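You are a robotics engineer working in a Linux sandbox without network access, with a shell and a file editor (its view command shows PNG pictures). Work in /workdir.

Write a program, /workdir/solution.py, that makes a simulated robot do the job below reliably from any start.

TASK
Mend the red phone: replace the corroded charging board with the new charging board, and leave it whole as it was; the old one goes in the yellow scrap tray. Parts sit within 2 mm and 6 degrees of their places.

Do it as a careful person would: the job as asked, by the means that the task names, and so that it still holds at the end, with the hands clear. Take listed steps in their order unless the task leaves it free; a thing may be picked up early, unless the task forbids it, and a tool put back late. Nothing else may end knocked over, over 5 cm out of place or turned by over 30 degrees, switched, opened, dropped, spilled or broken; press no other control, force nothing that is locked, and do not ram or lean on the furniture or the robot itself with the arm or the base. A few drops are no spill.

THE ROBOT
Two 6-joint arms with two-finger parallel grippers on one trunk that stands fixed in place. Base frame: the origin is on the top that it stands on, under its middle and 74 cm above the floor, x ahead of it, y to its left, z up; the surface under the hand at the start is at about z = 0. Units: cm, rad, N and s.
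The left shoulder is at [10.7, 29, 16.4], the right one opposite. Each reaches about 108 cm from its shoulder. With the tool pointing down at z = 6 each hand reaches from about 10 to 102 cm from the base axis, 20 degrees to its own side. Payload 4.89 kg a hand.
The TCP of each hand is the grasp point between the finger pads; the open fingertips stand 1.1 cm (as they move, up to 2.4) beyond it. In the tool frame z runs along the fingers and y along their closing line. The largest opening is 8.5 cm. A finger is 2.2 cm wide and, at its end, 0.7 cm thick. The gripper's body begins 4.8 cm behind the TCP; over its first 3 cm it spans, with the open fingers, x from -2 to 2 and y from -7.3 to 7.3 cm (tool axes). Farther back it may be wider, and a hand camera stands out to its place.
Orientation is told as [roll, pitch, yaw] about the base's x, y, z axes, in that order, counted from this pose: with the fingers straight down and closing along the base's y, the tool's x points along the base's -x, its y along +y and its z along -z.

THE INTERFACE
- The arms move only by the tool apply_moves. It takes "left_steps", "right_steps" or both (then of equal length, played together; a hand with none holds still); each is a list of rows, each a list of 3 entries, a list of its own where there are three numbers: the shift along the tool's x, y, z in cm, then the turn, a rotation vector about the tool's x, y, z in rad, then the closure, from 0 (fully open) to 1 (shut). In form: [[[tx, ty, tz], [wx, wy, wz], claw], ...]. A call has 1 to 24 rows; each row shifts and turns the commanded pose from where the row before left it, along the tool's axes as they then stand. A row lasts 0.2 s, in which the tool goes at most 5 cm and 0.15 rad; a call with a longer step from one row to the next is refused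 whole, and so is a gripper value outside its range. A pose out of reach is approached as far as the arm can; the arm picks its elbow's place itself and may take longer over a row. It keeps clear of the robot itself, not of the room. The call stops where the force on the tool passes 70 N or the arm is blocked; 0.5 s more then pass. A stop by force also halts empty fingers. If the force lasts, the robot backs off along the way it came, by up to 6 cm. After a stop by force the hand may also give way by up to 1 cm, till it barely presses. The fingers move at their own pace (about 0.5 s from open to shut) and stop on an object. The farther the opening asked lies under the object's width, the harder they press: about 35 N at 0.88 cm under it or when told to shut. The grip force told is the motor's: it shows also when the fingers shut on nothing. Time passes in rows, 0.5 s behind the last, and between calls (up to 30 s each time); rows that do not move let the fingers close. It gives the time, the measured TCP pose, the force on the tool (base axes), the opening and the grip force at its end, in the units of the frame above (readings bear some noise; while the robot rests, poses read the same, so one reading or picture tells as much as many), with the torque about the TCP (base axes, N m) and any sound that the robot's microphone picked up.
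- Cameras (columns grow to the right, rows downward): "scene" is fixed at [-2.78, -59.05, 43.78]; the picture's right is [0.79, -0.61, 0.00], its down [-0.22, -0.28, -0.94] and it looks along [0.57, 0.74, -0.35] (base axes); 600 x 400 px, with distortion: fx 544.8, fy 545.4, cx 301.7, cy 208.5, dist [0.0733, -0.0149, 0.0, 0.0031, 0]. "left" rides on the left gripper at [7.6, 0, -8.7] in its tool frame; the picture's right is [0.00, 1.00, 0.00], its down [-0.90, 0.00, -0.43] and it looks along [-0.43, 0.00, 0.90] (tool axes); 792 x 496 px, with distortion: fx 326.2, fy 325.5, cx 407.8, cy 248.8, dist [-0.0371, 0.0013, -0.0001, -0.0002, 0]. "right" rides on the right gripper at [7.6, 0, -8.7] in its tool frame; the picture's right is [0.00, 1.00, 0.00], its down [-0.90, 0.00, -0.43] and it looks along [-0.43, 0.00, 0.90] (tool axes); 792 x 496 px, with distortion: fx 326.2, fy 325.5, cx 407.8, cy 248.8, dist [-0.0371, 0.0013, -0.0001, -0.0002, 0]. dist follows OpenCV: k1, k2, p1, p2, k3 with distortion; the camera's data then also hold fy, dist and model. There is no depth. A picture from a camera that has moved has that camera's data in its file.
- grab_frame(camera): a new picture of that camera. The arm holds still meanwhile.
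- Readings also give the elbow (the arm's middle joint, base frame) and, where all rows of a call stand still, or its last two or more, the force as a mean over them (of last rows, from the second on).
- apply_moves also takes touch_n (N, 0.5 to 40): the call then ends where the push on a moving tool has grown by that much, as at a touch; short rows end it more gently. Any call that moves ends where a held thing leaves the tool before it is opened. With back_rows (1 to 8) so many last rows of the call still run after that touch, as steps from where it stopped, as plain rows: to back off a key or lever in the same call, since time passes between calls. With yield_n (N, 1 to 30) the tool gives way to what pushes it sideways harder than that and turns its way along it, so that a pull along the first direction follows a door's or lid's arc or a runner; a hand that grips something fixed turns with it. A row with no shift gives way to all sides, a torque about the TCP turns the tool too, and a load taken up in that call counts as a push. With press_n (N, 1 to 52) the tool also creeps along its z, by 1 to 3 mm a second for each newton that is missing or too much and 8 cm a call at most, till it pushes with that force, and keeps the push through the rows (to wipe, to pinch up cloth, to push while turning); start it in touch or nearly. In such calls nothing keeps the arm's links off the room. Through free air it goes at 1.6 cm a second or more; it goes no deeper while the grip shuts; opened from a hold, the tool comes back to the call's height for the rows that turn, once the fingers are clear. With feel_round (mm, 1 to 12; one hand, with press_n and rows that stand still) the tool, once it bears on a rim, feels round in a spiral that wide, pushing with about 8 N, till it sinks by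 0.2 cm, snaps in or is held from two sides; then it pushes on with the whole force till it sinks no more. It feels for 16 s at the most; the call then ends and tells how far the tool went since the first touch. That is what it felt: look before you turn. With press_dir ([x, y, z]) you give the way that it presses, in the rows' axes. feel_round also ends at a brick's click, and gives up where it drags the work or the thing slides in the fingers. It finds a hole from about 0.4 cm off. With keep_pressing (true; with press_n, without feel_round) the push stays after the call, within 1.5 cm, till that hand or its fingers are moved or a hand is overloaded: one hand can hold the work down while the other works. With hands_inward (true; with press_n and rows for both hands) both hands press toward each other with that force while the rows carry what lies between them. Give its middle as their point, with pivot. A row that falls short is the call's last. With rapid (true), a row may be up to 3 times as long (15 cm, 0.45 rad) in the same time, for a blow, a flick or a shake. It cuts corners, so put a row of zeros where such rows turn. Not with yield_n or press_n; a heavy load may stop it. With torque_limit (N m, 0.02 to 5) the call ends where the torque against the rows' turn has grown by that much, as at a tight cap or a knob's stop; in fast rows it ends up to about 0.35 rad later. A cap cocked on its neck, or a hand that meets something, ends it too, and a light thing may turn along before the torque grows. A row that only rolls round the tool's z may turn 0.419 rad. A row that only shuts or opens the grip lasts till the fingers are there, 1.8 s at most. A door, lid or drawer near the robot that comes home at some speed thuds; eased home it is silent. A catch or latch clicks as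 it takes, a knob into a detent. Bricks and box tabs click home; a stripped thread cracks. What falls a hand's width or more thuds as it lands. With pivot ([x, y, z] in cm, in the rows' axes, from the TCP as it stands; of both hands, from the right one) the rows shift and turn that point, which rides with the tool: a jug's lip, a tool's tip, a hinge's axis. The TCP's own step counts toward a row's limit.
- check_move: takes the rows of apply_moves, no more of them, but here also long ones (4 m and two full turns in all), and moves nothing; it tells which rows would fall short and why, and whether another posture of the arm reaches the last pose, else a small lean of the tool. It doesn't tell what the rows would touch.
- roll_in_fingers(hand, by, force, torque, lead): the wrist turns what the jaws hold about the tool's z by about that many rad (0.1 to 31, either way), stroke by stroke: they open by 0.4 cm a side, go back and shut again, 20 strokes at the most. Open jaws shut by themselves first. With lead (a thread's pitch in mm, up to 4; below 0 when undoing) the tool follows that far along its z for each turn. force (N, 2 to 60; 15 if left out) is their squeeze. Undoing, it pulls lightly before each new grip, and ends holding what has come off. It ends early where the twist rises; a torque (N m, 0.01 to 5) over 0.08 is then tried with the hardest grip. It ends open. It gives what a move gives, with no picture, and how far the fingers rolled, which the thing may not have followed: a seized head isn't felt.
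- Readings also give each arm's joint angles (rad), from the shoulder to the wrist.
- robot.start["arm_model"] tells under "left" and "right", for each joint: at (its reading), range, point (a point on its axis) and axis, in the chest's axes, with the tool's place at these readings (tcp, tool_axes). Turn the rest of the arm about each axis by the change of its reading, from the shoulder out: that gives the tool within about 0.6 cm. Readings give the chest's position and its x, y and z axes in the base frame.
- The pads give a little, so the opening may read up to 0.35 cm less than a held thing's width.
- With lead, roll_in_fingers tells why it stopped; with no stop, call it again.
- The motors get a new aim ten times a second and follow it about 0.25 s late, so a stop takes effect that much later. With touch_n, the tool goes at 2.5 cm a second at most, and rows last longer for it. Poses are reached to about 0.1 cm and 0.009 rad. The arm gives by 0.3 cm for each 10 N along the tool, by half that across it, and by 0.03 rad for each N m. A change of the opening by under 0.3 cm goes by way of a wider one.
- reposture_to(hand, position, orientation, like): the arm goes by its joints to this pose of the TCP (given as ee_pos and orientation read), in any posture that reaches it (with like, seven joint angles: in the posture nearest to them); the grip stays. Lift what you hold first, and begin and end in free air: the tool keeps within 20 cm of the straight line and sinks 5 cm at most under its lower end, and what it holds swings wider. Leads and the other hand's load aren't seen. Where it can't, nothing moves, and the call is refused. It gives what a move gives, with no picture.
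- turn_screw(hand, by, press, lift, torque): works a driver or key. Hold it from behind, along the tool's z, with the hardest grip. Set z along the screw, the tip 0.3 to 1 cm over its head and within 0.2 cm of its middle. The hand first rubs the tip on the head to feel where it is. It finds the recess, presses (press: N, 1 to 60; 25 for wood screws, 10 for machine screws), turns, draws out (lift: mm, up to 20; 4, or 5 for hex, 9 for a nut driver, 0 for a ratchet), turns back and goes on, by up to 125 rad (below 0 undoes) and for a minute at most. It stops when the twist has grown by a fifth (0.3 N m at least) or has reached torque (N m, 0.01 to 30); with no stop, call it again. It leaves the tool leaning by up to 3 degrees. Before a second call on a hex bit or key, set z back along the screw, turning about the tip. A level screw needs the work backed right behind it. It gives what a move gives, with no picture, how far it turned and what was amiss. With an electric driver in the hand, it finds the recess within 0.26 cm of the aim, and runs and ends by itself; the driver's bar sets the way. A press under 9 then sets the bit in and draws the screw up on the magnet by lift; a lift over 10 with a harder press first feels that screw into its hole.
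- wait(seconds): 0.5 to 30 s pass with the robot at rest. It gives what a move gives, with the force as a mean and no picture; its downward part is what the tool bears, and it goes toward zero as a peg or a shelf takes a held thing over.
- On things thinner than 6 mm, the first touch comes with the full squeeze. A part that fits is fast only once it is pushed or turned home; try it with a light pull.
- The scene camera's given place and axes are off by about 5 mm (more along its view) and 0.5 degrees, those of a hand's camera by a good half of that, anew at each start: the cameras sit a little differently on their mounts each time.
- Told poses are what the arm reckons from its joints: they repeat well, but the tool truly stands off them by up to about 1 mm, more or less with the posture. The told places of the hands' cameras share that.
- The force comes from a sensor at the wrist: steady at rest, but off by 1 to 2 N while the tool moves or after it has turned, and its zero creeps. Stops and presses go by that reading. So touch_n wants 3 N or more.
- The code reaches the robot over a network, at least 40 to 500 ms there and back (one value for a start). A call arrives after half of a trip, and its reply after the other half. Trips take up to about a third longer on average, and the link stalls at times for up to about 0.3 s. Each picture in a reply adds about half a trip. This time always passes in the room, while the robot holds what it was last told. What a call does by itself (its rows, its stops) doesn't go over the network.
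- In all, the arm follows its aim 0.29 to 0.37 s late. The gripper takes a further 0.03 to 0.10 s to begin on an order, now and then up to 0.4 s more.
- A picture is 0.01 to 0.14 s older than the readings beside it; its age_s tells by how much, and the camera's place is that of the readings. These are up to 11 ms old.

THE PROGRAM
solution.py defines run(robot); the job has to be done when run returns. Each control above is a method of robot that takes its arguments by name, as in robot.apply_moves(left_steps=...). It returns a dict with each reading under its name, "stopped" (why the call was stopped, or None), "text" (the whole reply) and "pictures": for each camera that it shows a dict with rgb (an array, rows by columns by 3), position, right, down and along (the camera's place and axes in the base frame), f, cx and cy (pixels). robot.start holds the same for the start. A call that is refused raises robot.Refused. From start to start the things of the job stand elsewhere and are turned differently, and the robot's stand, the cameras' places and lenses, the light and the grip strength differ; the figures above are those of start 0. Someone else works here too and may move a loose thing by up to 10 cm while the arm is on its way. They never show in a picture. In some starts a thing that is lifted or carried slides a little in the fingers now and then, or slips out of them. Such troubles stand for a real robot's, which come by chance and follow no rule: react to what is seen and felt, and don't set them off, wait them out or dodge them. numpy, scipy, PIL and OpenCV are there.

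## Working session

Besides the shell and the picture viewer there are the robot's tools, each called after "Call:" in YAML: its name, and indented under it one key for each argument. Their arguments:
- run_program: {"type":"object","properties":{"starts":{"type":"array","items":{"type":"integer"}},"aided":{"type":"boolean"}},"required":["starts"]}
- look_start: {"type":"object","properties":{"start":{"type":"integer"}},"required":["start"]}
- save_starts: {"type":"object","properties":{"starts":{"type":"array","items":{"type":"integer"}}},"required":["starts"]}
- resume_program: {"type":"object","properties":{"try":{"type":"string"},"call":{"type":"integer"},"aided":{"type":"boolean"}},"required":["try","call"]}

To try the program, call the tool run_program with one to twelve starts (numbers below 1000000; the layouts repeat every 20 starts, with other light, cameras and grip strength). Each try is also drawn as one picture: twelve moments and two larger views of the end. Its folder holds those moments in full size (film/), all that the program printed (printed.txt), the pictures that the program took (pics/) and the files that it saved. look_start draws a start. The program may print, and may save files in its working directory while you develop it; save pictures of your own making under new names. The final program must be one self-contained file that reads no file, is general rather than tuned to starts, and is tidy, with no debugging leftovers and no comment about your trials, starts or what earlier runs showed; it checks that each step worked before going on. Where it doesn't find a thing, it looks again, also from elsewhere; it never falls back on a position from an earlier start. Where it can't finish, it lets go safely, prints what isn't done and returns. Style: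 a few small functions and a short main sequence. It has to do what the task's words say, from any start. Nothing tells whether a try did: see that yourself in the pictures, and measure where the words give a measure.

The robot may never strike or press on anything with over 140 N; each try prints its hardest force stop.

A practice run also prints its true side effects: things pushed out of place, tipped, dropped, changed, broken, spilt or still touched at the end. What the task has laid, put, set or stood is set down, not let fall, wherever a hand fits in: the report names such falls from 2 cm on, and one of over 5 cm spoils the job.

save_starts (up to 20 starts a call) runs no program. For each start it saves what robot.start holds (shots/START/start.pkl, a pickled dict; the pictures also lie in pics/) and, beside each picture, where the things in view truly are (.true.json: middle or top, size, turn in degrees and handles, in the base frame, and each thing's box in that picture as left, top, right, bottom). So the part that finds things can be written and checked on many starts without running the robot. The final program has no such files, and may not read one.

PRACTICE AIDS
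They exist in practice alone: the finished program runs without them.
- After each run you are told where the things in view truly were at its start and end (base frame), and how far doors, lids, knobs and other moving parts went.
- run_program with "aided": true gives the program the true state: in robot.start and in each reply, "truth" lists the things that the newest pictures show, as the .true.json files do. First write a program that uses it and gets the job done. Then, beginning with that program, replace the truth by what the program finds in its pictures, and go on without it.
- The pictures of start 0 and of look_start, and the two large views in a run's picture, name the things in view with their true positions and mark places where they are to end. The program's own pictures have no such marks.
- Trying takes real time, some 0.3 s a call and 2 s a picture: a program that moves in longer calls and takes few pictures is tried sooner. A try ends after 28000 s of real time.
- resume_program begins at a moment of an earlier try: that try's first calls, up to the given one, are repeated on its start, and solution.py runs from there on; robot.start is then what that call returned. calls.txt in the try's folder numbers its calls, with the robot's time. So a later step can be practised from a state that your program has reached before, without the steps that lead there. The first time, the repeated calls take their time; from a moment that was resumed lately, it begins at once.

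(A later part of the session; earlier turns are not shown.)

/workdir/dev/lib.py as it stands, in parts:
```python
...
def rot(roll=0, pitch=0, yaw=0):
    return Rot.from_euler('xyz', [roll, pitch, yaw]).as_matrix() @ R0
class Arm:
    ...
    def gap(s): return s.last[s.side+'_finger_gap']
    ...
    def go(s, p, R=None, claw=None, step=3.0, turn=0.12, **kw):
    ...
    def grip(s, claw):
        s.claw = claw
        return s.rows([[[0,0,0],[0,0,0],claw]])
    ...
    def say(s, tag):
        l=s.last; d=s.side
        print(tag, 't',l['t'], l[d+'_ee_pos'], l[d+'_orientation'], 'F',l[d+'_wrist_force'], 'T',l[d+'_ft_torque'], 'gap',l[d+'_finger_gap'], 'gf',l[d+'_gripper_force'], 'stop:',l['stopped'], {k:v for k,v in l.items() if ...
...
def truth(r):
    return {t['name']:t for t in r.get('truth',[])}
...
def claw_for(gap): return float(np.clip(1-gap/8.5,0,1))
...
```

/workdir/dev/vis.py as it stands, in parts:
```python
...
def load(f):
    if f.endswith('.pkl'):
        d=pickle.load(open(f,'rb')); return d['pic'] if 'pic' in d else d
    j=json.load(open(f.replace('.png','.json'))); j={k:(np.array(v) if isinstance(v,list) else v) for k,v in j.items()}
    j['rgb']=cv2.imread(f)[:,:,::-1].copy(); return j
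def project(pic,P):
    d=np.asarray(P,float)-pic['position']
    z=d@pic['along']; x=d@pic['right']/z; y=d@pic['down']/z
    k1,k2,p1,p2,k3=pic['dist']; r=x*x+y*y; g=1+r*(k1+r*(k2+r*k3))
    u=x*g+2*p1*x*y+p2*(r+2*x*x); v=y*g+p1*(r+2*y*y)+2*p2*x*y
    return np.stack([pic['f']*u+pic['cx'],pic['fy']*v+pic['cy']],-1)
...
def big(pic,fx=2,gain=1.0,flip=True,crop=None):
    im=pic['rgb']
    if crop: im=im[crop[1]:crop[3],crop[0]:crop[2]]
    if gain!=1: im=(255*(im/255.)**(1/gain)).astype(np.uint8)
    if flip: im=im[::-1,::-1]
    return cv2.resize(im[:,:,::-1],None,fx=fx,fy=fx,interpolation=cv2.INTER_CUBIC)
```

View /workdir/dev/o2.png

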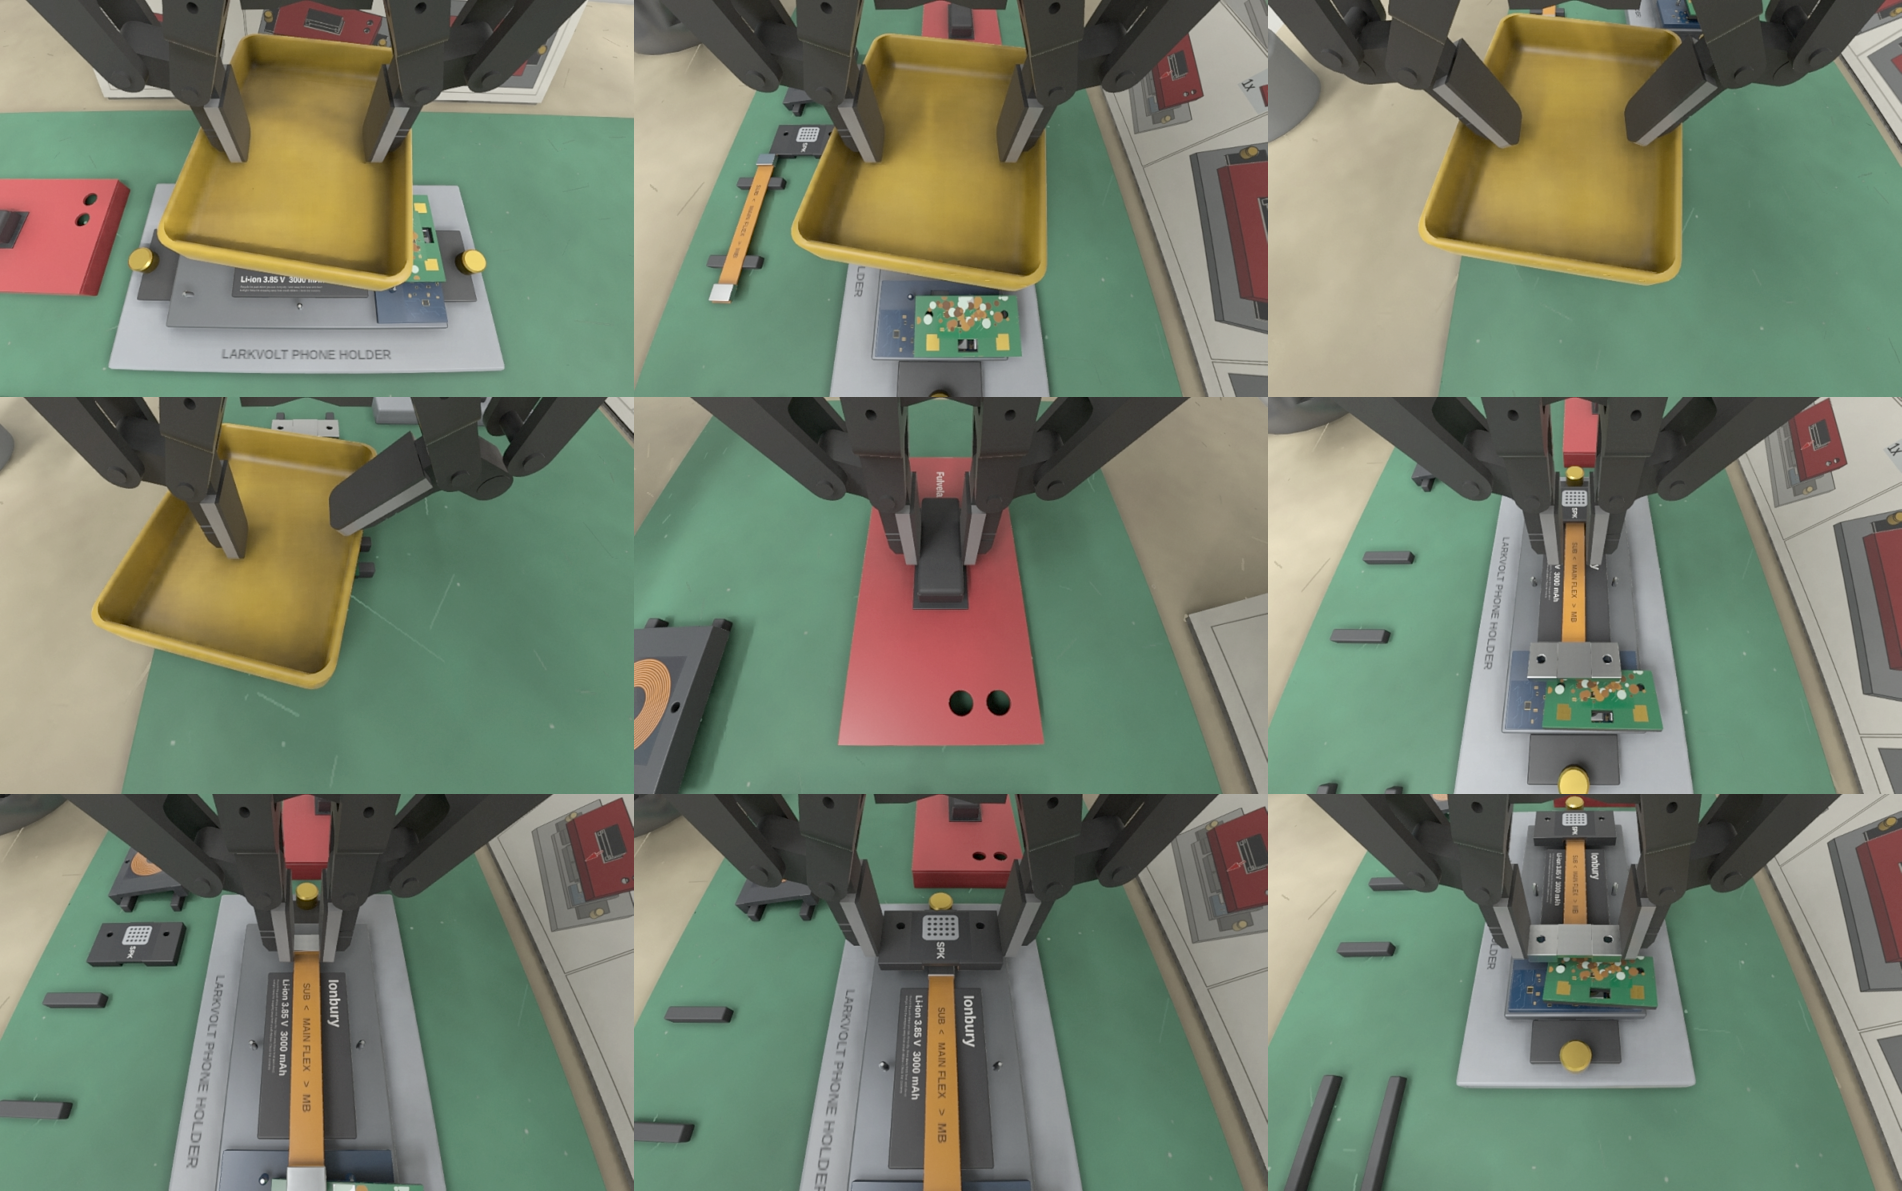

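View /workdir/runs/009_start0/film.png

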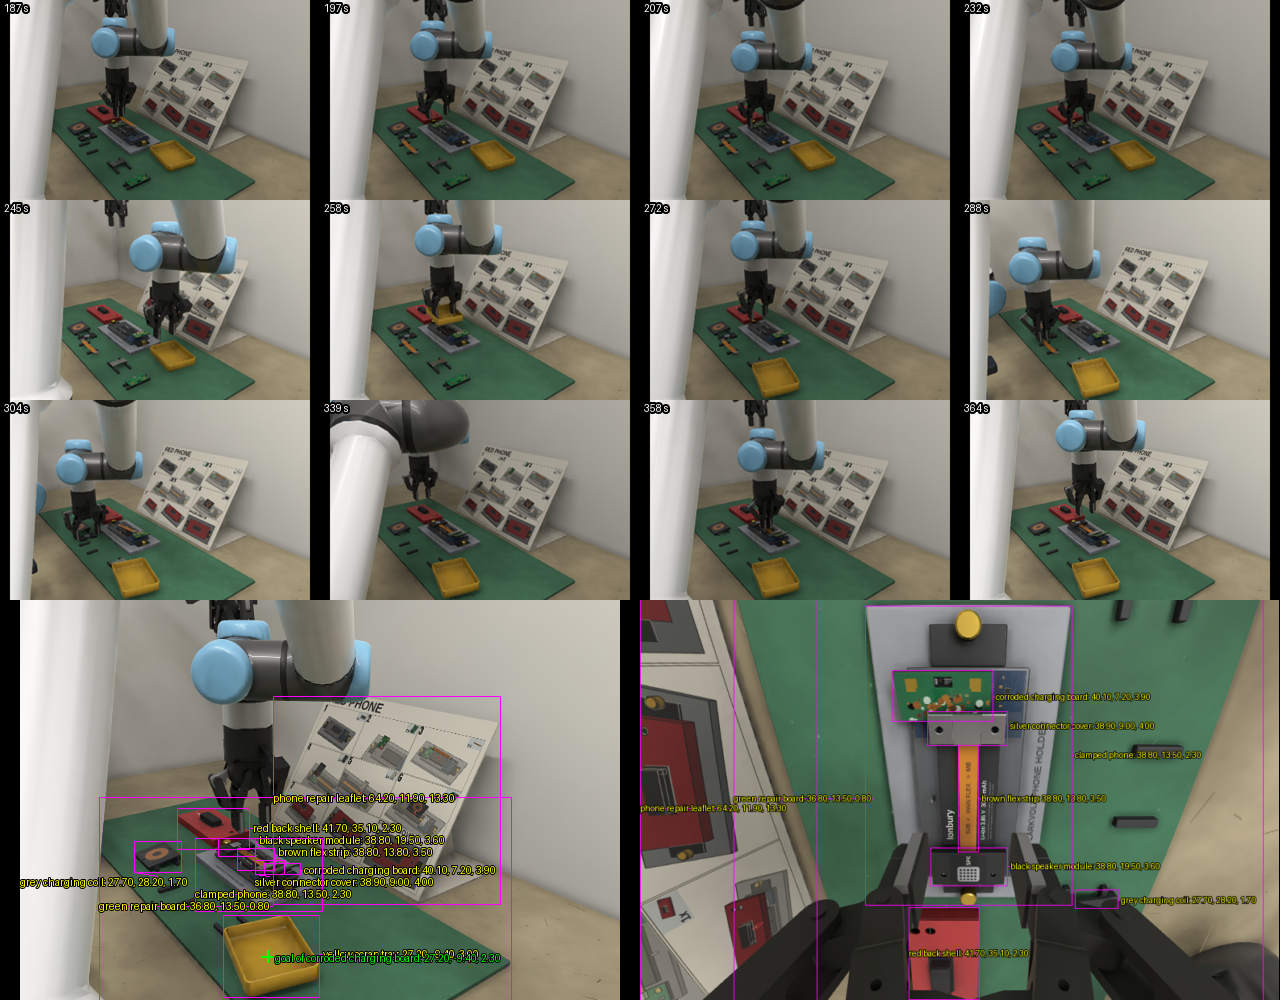

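```bash
cd /workdir; tail -16 runs/009_start0/calls.txt | tr '\n' ';'; cat > dev/e8.py <<'EOF'
def show(a,*names):
    T=truth(a.robot.grab_frame(camera='right'))
    for n,t in T.items():
        if any(k in n for k in names): print('   TRUE',n,t.get('centre'),t['yaw'],t.get('tilt'),t.get('foot_top_z'))
def run(robot):
    a = Arm(robot,'right'); a.claw=claw_for(4.7)
    R=rot(0,0,np.pi/2)
    for i in range(3):
        r=a.go([42.2,-5.8,9],R); a.say('carry'); print(r['text'].split('chest axes')[1]); show(a,'corr')
        r=a.go([38.8,19.6,9],R); a.say('carry'); print(r['text'].split('chest axes')[1]); show(a,'corr')
        if a.gap()<5: break
    a.go([40.8,35.53,10],R,claw=claw_for(4)); a.go([40.8,35.53,5.2],R,step=0.7); a.say('shell'); a.grip(claw_for(1.2)); a.say('grip'); 
    for i in range(3):
        r=a.go([40.8,35.53,10],R); a.say('lift'); print(r['text'].split('chest axes')[1]); show(a,'shell')
        r=a.go([40.8,30.53,10],R); a.say('carry'); print(r['text'].split('chest axes')[1]); show(a,'shell')
        if a.gap()<1.5: break
EOF
cat dev/lib.py dev/e8.py > solution.py; python3 -c "
import pickle,cv2,numpy as np
ims=[pickle.load(open(f'shots/{s}/start.pkl','rb'))['pictures']['right']['rgb'][290:450,200:620] for s in range(20)]
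cv2.imwrite('dev/o.png',np.vstack([np.hstack(ims[i*4:i*4+4]) for i in range(5)])[:,:,::-1])
for s in range(3):
    p=pickle.load(open(f'shots/{s}/start.pkl','rb'))['pictures']['right']; print({k:v for k,v in p.items() if k in ('f','fy','cx','cy','dist')})
"
```

```text
275 338.7 s apply_moves;276 340.9 s apply_moves;277 342.1 s apply_moves;278 342.2 s grab_frame;279 343.7 s apply_moves;280 344.6 s apply_moves;281 350.1 s apply_moves;282 352.5 s apply_moves;283 352.7 s grab_frame;284 353.0 s grab_frame;285 358.1 s apply_moves;286 359.6 s apply_moves;287 359.8 s grab_frame;288 361.9 s apply_moves;289 363.3 s apply_moves;290 363.5 s grab_frame;{'f': 326.2, 'cx': 407.8, 'cy': 248.8, 'fy': 325.5, 'dist': array([-0.0371,  0.0013, -0.0001, -0.0002,  0.    ])}
{'f': 326.2, 'cx': 407.8, 'cy': 248.8, 'fy': 325.5, 'dist': array([-0.0371,  0.0013, -0.0001, -0.0002,  0.    ])}
{'f': 326.2, 'cx': 407.8, 'cy': 248.8, 'fy': 325.5, 'dist': array([-0.0371,  0.0013, -0.0001, -0.0002,  0.    ])}
```

Call:
resume_program:
  try: "runs/008_start0"
  call: 183
  aided: true

```text
start 0: the program ran to its end; ended at 235 s after 19 calls; force stops 0; side effects: fix back is still touched; picture: runs/010_start0/film.png
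truly, at the start (base frame, cm): new charging board middle [27.8, -9.5, 1.7], turned -90.0 degrees; red back shell middle [38.8, 13.5, 3.9], turned -90.0 degrees; fix scrap top [42.2, -5.8, 1.2], turned 80.0 degrees; phone repair leaflet middle [64.2, 11.9, 13.3], turned -90.0 degrees; yellow scrap tray middle [42.2, -5.8, 1.9], turned 80.0 degrees; clamped phone middle [38.8, 13.5, 2.3], turned -90.0 degrees
truly, at the end (base frame, cm): new charging board middle [27.8, -9.5, 1.7], turned -90.0 degrees; brown flex strip middle [25.3, 13.9, 1.5], turned -90.0 degrees; black speaker module middle [27.8, 21.0, 1.1], turned -90.0 degrees; silver connector cover middle [27.8, 0.0, 1.8], turned -90.0 degrees; grey charging coil middle [27.7, 28.2, 1.7], turned -90.0 degrees; red back shell middle [40.8, 30.1, 6.9], turned -90.0 degrees; corroded charging board middle [40.2, 7.2, 3.8], turned -90.0 degrees; fix scrap top [42.2, -5.8, 1.2], turned 80.0 degrees; clamped phone middle [38.8, 13.5, 2.3], turned -90.0 degrees; green repair board middle [36.8, 13.5, 0.8], turned -90.0 degrees; phone repair leaflet middle [64.2, 11.9, 13.3], turned -90.0 degrees; yellow scrap tray middle [42.2, -5.8, 1.9], turned 80.0 degrees
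carry t 217.5 [41.84, -2.93, 9.08] [0.0, -0.004, 1.567] F [0.1, -0.6, -0.7] T [0.1, 0.01, -0.02] gap 4.67 gf 0.0 stop: stopped in row 9 (right hand): the held thing left the tool; the commanded pose is now the measured one {}
: [[1.0, -0.0002, 0.0], [0.0002, 1.0, 0.0], [0.0, 0.0, 1.0]]
stopped in row 9 (right hand): the held thing left the tool; the commanded pose is now the measured one
   TRUE corroded charging board [40.2, 7.2, 3.8] -90.0 0 [3.6, 4.0]
carry t 220.1 [38.76, 19.72, 8.95] [0.0, -0.002, 1.567] F [0.6, 0.1, -0.7] T [0.0, 0.07, -0.01] gap 4.67 gf 0.0 stop: None {}
: [[1.0, 0.0001, 0.0], [-0.0001, 1.0, 0.0], [0.0, 0.0, 1.0]]
   TRUE corroded charging board [40.2, 7.2, 3.8] -90.0 0 [3.6, 4.0]
shell t 224.6 [40.8, 35.5, 5.28] [0.0, 0.0, 1.576] F [0.7, -0.3, -0.3] T [0.04, 0.1, 0.0] gap 4.0 gf 0.1 stop: None {}
grip t 225.8 [40.81, 35.5, 5.3] [0.002, -0.002, 1.569] F [0.6, -0.1, -0.4] T [-0.05, 0.12, 0.0] gap 2.0 gf 27.8 stop: None {}
lift t 226.9 [40.79, 35.52, 9.96] [0.002, 0.0, 1.569] F [0.4, 0.2, -2.1] T [-0.02, 0.05, -0.01] gap 2.0 gf 27.4 stop: None {}
: [[1.0, 0.0, 0.0], [0.0, 1.0, 0.0], [0.0, 0.0, 1.0]]
   TRUE red back shell [40.7, 35.1, 6.9] -90.0 0 [5.4, 8.4]
carry t 228.4 [40.82, 30.55, 10.01] [-0.007, 0.004, 1.576] F [-0.2, -0.2, -0.5] T [0.02, -0.02, -0.02] gap 2.0 gf 27.3 stop: None {}
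: [[1.0, 0.0, 0.0], [0.0, 1.0, 0.0], [0.0, 0.0, 1.0]]
   TRUE red back shell [40.8, 30.2, 7.0] -90.0 1 [5.5, 8.5]
lift t 229.8 [40.85, 35.54, 9.98] [0.002, 0.0, 1.569] F [1.1, 0.2, -1.2] T [-0.02, 0.16, 0.0] gap 2.0 gf 27.4 stop: None {}
: [[1.0, 0.0, 0.0], [0.0, 1.0, 0.0], [0.0, 0.0, 1.0]]
   TRUE red back shell [40.8, 35.2, 6.9] -90.0 0 [5.5, 8.4]
carry t 231.3 [40.84, 30.55, 10.03] [0.0, -0.002, 1.569] F [-0.3, -0.6, -1.2] T [0.07, -0.03, -0.02] gap 2.0 gf 27.1 stop: None {}
: [[1.0, 0.0, 0.0], [0.0, 1.0, 0.0], [0.0, 0.0, 1.0]]
   TRUE red back shell [40.8, 30.2, 7.0] -90.0 0 [5.5, 8.4]
lift t 232.8 [40.74, 35.56, 9.96] [0.002, 0.0, 1.576] F [0.5, 0.1, -1.5] T [0.01, 0.06, -0.01] gap 2.0 gf 27.7 stop: None {}
: [[1.0, 0.0, 0.0], [0.0, 1.0, 0.0], [0.0, 0.0, 1.0]]
   TRUE red back shell [40.7, 35.2, 6.9] -90.0 0 [5.4, 8.4]
carry t 234.2 [40.81, 30.46, 10.0] [0.002, 0.0, 1.569] F [0.9, 0.3, -0.4] T [-0.05, 0.13, -0.02] gap 2.0 gf 27.1 stop: None {}
: [[1.0, 0.0, 0.0], [0.0, 1.0, 0.0], [0.0, 0.0, 1.0]]
   TRUE red back shell [40.8, 30.1, 6.9] -90.0 0 [5.5, 8.4]
```

```bash
cd /workdir; grep -vE '^\[' runs/010_start0/printed.txt | cut -c1-460
```

```text
carry t 217.5 [41.84, -2.93, 9.08] [0.0, -0.004, 1.567] F [0.1, -0.6, -0.7] T [0.1, 0.01, -0.02] gap 4.67 gf 0.0 stop: stopped in row 9 (right hand): the held thing left the tool; the commanded pose is now the measured one {}
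: [[1.0, -0.0002, 0.0], [0.0002, 1.0, 0.0], [0.0, 0.0, 1.0]]
stopped in row 9 (right hand): the held thing left the tool; the commanded pose is now the measured one
   TRUE corroded charging board [40.2, 7.2, 3.8] -90.0 0 [3.6, 4.0]
carry t 220.1 [38.76, 19.72, 8.95] [0.0, -0.002, 1.567] F [0.6, 0.1, -0.7] T [0.0, 0.07, -0.01] gap 4.67 gf 0.0 stop: None {}
: [[1.0, 0.0001, 0.0], [-0.0001, 1.0, 0.0], [0.0, 0.0, 1.0]]
   TRUE corroded charging board [40.2, 7.2, 3.8] -90.0 0 [3.6, 4.0]
shell t 224.6 [40.8, 35.5, 5.28] [0.0, 0.0, 1.576] F [0.7, -0.3, -0.3] T [0.04, 0.1, 0.0] gap 4.0 gf 0.1 stop: None {}
grip t 225.8 [40.81, 35.5, 5.3] [0.002, -0.002, 1.569] F [0.6, -0.1, -0.4] T [-0.05, 0.12, 0.0] gap 2.0 gf 27.8 stop: None {}
lift t 226.9 [40.79, 35.52, 9.96] [0.002, 0.0, 1.569] F [0.4, 0.2, -2.1] T [-0.02, 0.05, -0.01] gap 2.0 gf 27.4 stop: None {}
: [[1.0, 0.0, 0.0], [0.0, 1.0, 0.0], [0.0, 0.0, 1.0]]
   TRUE red back shell [40.7, 35.1, 6.9] -90.0 0 [5.4, 8.4]
carry t 228.4 [40.82, 30.55, 10.01] [-0.007, 0.004, 1.576] F [-0.2, -0.2, -0.5] T [0.02, -0.02, -0.02] gap 2.0 gf 27.3 stop: None {}
: [[1.0, 0.0, 0.0], [0.0, 1.0, 0.0], [0.0, 0.0, 1.0]]
   TRUE red back shell [40.8, 30.2, 7.0] -90.0 1 [5.5, 8.5]
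lift t 229.8 [40.85, 35.54, 9.98] [0.002, 0.0, 1.569] F [1.1, 0.2, -1.2] T [-0.02, 0.16, 0.0] gap 2.0 gf 27.4 stop: None {}
: [[1.0, 0.0, 0.0], [0.0, 1.0, 0.0], [0.0, 0.0, 1.0]]
   TRUE red back shell [40.8, 35.2, 6.9] -90.0 0 [5.5, 8.4]
carry t 231.3 [40.84, 30.55, 10.03] [0.0, -0.002, 1.569] F [-0.3, -0.6, -1.2] T [0.07, -0.03, -0.02] gap 2.0 gf 27.1 stop: None {}
: [[1.0, 0.0, 0.0], [0.0, 1.0, 0.0], [0.0, 0.0, 1.0]]
   TRUE red back shell [40.8, 30.2, 7.0] -90.0 0 [5.5, 8.4]
lift t 232.8 [40.74, 35.56, 9.96] [0.002, 0.0, 1.576] F [0.5, 0.1, -1.5] T [0.01, 0.06, -0.01] gap 2.0 gf 27.7 stop: None {}
: [[1.0, 0.0, 0.0], [0.0, 1.0, 0.0], [0.0, 0.0, 1.0]]
   TRUE red back shell [40.7, 35.2, 6.9] -90.0 0 [5.4, 8.4]
carry t 234.2 [40.81, 30.46, 10.0] [0.002, 0.0, 1.569] F [0.9, 0.3, -0.4] T [-0.05, 0.13, -0.02] gap 2.0 gf 27.1 stop: None {}
: [[1.0, 0.0, 0.0], [0.0, 1.0, 0.0], [0.0, 0.0, 1.0]]
   TRUE red back shell [40.8, 30.1, 6.9] -90.0 0 [5.5, 8.4]
```

View /workdir/dev/o.png

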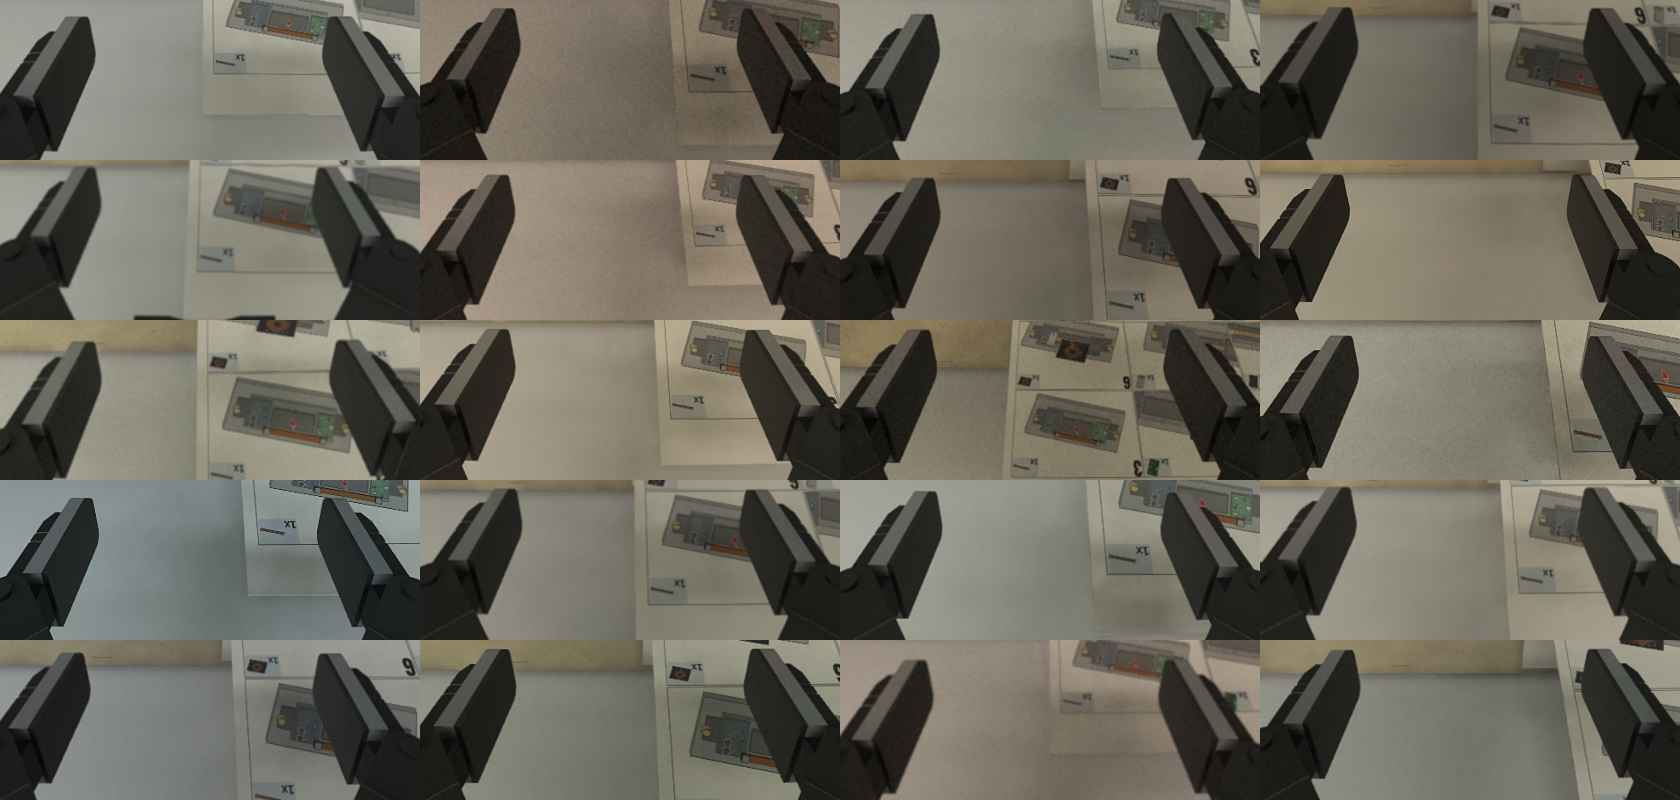

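```bash
cd /workdir; cat > dev/ba.py <<'EOF'
import sys; sys.path.insert(0,'dev')
from vis import *
from scipy.spatial.transform import Rotation as Rot
from scipy.optimize import least_squares
def rect(hx,hy,z,cx=0,cy=0,sides='nsew',inset=0.12):
    P=[];T=[]
    n=lambda h:np.linspace(-1,1,12 if h>1.2 else 5)*(h-inset)
    for s in sides:
        if s in 'ns':
            for t in n(round(hy,1)*0+hy): P.append([cx+(hx if s=='n' else -hx),cy+t,z]);T.append([0,1,0])
        else:
            for t in n(hx): P.append([cx+t,cy+(hy if s=='w' else -hy),z]);T.append([1,0,0])
    return np.array(P),np.array(T,float)
def ring(r,z,cx=0,cy=0,n=16):
    a=np.arange(n)*2*np.pi/n
    return np.c_[cx+r*np.cos(a),cy+r*np.sin(a),np.full(n,z)],np.c_[-np.sin(a),np.cos(a),0*a]
def cat(*a): return np.vstack([x[0] for x in a]),np.vstack([x[1] for x in a])
def corr(pic,c):
    A=np.c_[pic['right'],pic['down'],pic['along']]
    B=A@Rot.from_rotvec(c[3:]).as_matrix()
    q=dict(pic); q['position']=pic['position']+A@c[:3]; q['right'],q['down'],q['along']=B.T
    return q
def measure(pic,P,T,reach):
    uv=project(pic,P); t=project(pic,P+0.02*T)-uv; t/=np.linalg.norm(t,axis=1)[:,None]; n=t[:,::-1]*[1,-1]
    s=np.arange(-reach-1,reach+1.01,0.25)
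    g=uv[:,None,None]+s[None,:,None,None]*n[:,None,None]+np.array([-1.5,-.5,.5,1.5])[None,None,:,None]*t[:,None,None]
    g=g.reshape(len(P),-1,2).astype(np.float32)
    im=cv2.GaussianBlur(pic['rgb'].astype(np.float32),(0,0),0.7)
    v=cv2.remap(im,g[...,0],g[...,1],cv2.INTER_CUBIC).reshape(len(P),len(s),4,3).mean(2)
    d=np.linalg.norm(v[:,4:]-v[:,:-4],axis=2); s=s[2:-2]
    pk=(d[:,1:-1]>=d[:,:-2])&(d[:,1:-1]>d[:,2:])
    sc=pk*d[:,1:-1]*np.exp(-0.5*(s[1:-1]/(reach*0.6))**2)
    k=sc.argmax(1)+1; i=np.arange(len(P))
    a,b,c=d[i,k-1],d[i,k],d[i,k+1]
    off=s[k]+0.25*0.5*(a-c)/np.minimum(a-2*b+c,-1e-6)
    w=np.clip((b-3)/12,0,1)*(sc.max(1)>0)
    w*=(uv[:,0]>4)&(uv[:,0]<788)&(uv[:,1]>4)&(uv[:,1]<470)
    return uv+np.clip(off,-reach,reach)[:,None]*n,n,w
def vismask(d,P):
    r=d['read']; R=Rot.from_euler('xyz',r['right_orientation']).as_matrix()@np.diag([-1.,1,-1]); p=np.array(r['right_ee_pos']); g=r['right_finger_gap']
    y=(P-p)@R[:,1]; tip=np.sqrt(5.749**2-(3.7-(8.5-g)/2)**2)-3.3
    vt=project(d['pic'],p+R@[1.1,0,tip])[1]
    return (abs(y)<g/2+0.1)|(project(d['pic'],P)[:,1]<vt-12)
def solve(sets,par,free,reaches=(6,4,3,2,2),cam=None,fitcam=True,prior=0.5):
    cam=np.zeros(6) if cam is None else cam
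    ds=[(pickle.load(open('runs/'+f+'.pkl','rb')),m) for f,m in sets]
    x0=np.r_[cam,[par[k] for k in free]]; x=x0.copy()
    def un(x):
        p=dict(par); p.update(zip(free,x[6:])); return (x[:6] if fitcam else cam),p
    for reach in reaches:
        c,p=un(x); obs=[]
        for d,m in ds:
            P,T=m(p); P=P+[p['X'],p['Y'],0]; uv,n,w=measure(corr(d['pic'],c),P,T,reach); obs.append((uv,n,w*vismask(d,P)))
        def f(x):
            c,p=un(x); r=[]
            for (d,m),(uv,n,w) in zip(ds,obs):
                r.append(w*((project(corr(d['pic'],c),m(p)[0]+[p['X'],p['Y'],0])-uv)*n).sum(1))
            return np.concatenate(r+[(x-x0)*prior])
        res=least_squares(f,x,loss='cauchy',f_scale=max(0.4,reach/5),max_nfev=12); x=res.x
    c,p=un(x)
    print('cam',c.round(4).tolist(),'median res',np.median(abs(res.fun[res.fun!=0])).round(3))
    print({k:round(float(p[k]),3) for k in free})
    return c,p,ds
def draw(d,m,c,p,fx=3,crop=(200,0,620,496)):
    im=big(d['pic'],fx,1.5,False); P=m(p)[0]+[p['X'],p['Y'],0]
    for (u,v),ok in zip(project(corr(d['pic'],c),P),vismask(d,P)):
        if ok: cv2.circle(im,(int((u+.5)*fx),int((v+.5)*fx)),1,(255,0,255),-1)
    return im[crop[1]*fx:crop[3]*fx,crop[0]*fx:crop[2]*fx][::-1,::-1]
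EOF
cat > dev/ba1.py <<'EOF'
from ba import *
par=dict(X=38.8,Y=13.5, coil_z=3.8,coil_y=0.4,coil_hx=2.85,coil_hy=3.5,r_out=2.03,r_in=0.8,
 spk_z=3.9,spk_y=6.05,spk_hx=2.8,spk_hy=1.55,gr_y=6.6,gr_hx=0.87,gr_hy=0.75,
 cov_z=3.9,cov_y=-4.75,cov_hx=2.2,cov_hy=0.9,cov_hole=1.6,cov_r=0.2,
 sh_z=4.4,sh_hx=3.9,sh_hy=8.1,sh_y=0,l1=2.3,l2=0.8,ly=-6.6,lr=0.45)
coil=lambda p:cat(rect(p['coil_hx'],p['coil_hy'],p['coil_z'],0,p['coil_y']),ring(p['r_out'],p['coil_z'],0,p['coil_y'],32),ring(p['r_in'],p['coil_z'],0,p['coil_y']))
spk=lambda p:cat(rect(p['spk_hx'],p['spk_hy'],p['spk_z'],0,p['spk_y']),rect(p['gr_hx'],p['gr_hy'],p['spk_z'],0,p['gr_y'],inset=0.3))
cov=lambda p:cat(rect(p['cov_hx'],p['cov_hy'],p['cov_z'],0,p['cov_y']),*[ring(p['cov_r'],p['cov_z'],s*p['cov_hole'],p['cov_y'],8) for s in (1,-1)])
shell=lambda p:cat(rect(p['sh_hx'],p['sh_hy'],p['sh_z'],0,p['sh_y']),*[ring(p['lr'],p['sh_z'],p[k],p['ly'],8) for k in ('l1','l2')])
al=lambda p:cat(coil(p),spk(p),cov(p)); sc=lambda p:cat(spk(p),cov(p))
if __name__=='__main__':
    sets=[(f'004_start0/in{k}',al) for k in range(3)]+[('005_start0/coil_pre',al),('005_start0/a0',sc),('005_start0/a1',sc),('005_start0/cover_pre',cov),('005_start0/spk_pre',spk),('005_start0/b0',spk),('005_start0/b1',spk)]
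    free=[k for k in par if k not in('coil_y','coil_z') and not k.startswith(('sh','l'))]
    c,p,ds=solve(sets,par,free)
    cv2.imwrite('dev/o.png',np.hstack([draw(*ds[i],c,p,2) for i in (1,3)]))
    sets=[(f'003_start0/top{k}',shell) for k in range(3)]+[('004_start0/pre',shell),('004_start0/gripped',shell)]
    c,p,ds=solve(sets,p,[k for k in par if k.startswith(('sh','l'))],cam=c,fitcam=False)
    cv2.imwrite('dev/o2.png',np.hstack([draw(*ds[i],c,p,2) for i in (2,3)]))
    pickle.dump((c,p),open('dev/ba1.pkl','wb'))
EOF
time python3 dev/ba1.py
```

```text
Traceback (most recent call last):
  File "/workdir/dev/ba1.py", line 14, in <module>
    c,p,ds=solve(sets,par,free)
           ~~~~~^^^^^^^^^^^^^^^
  File "/workdir/dev/ba.py", line 53, in solve
    P,T=m(p); P=P+[p['X'],p['Y'],0]; uv,n,w=measure(corr(d['pic'],c),P,T,reach); obs.append((uv,n,w*vismask(d,P)))
                                                                                                    ~~~~~~~^^^^^
  File "/workdir/dev/ba.py", line 40, in vismask
    r=d['read']; R=Rot.from_euler('xyz',r['right_orientation']).as_matrix()@np.diag([-1.,1,-1]); p=np.array(r['right_ee_pos']); g=r['right_finger_gap']
                                        ~^^^^^^^^^^^^^^^^^^^^^
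KeyError: 'right_orientation'

real	0m1.884s
user	0m0.985s
sys	0m0.206s
```

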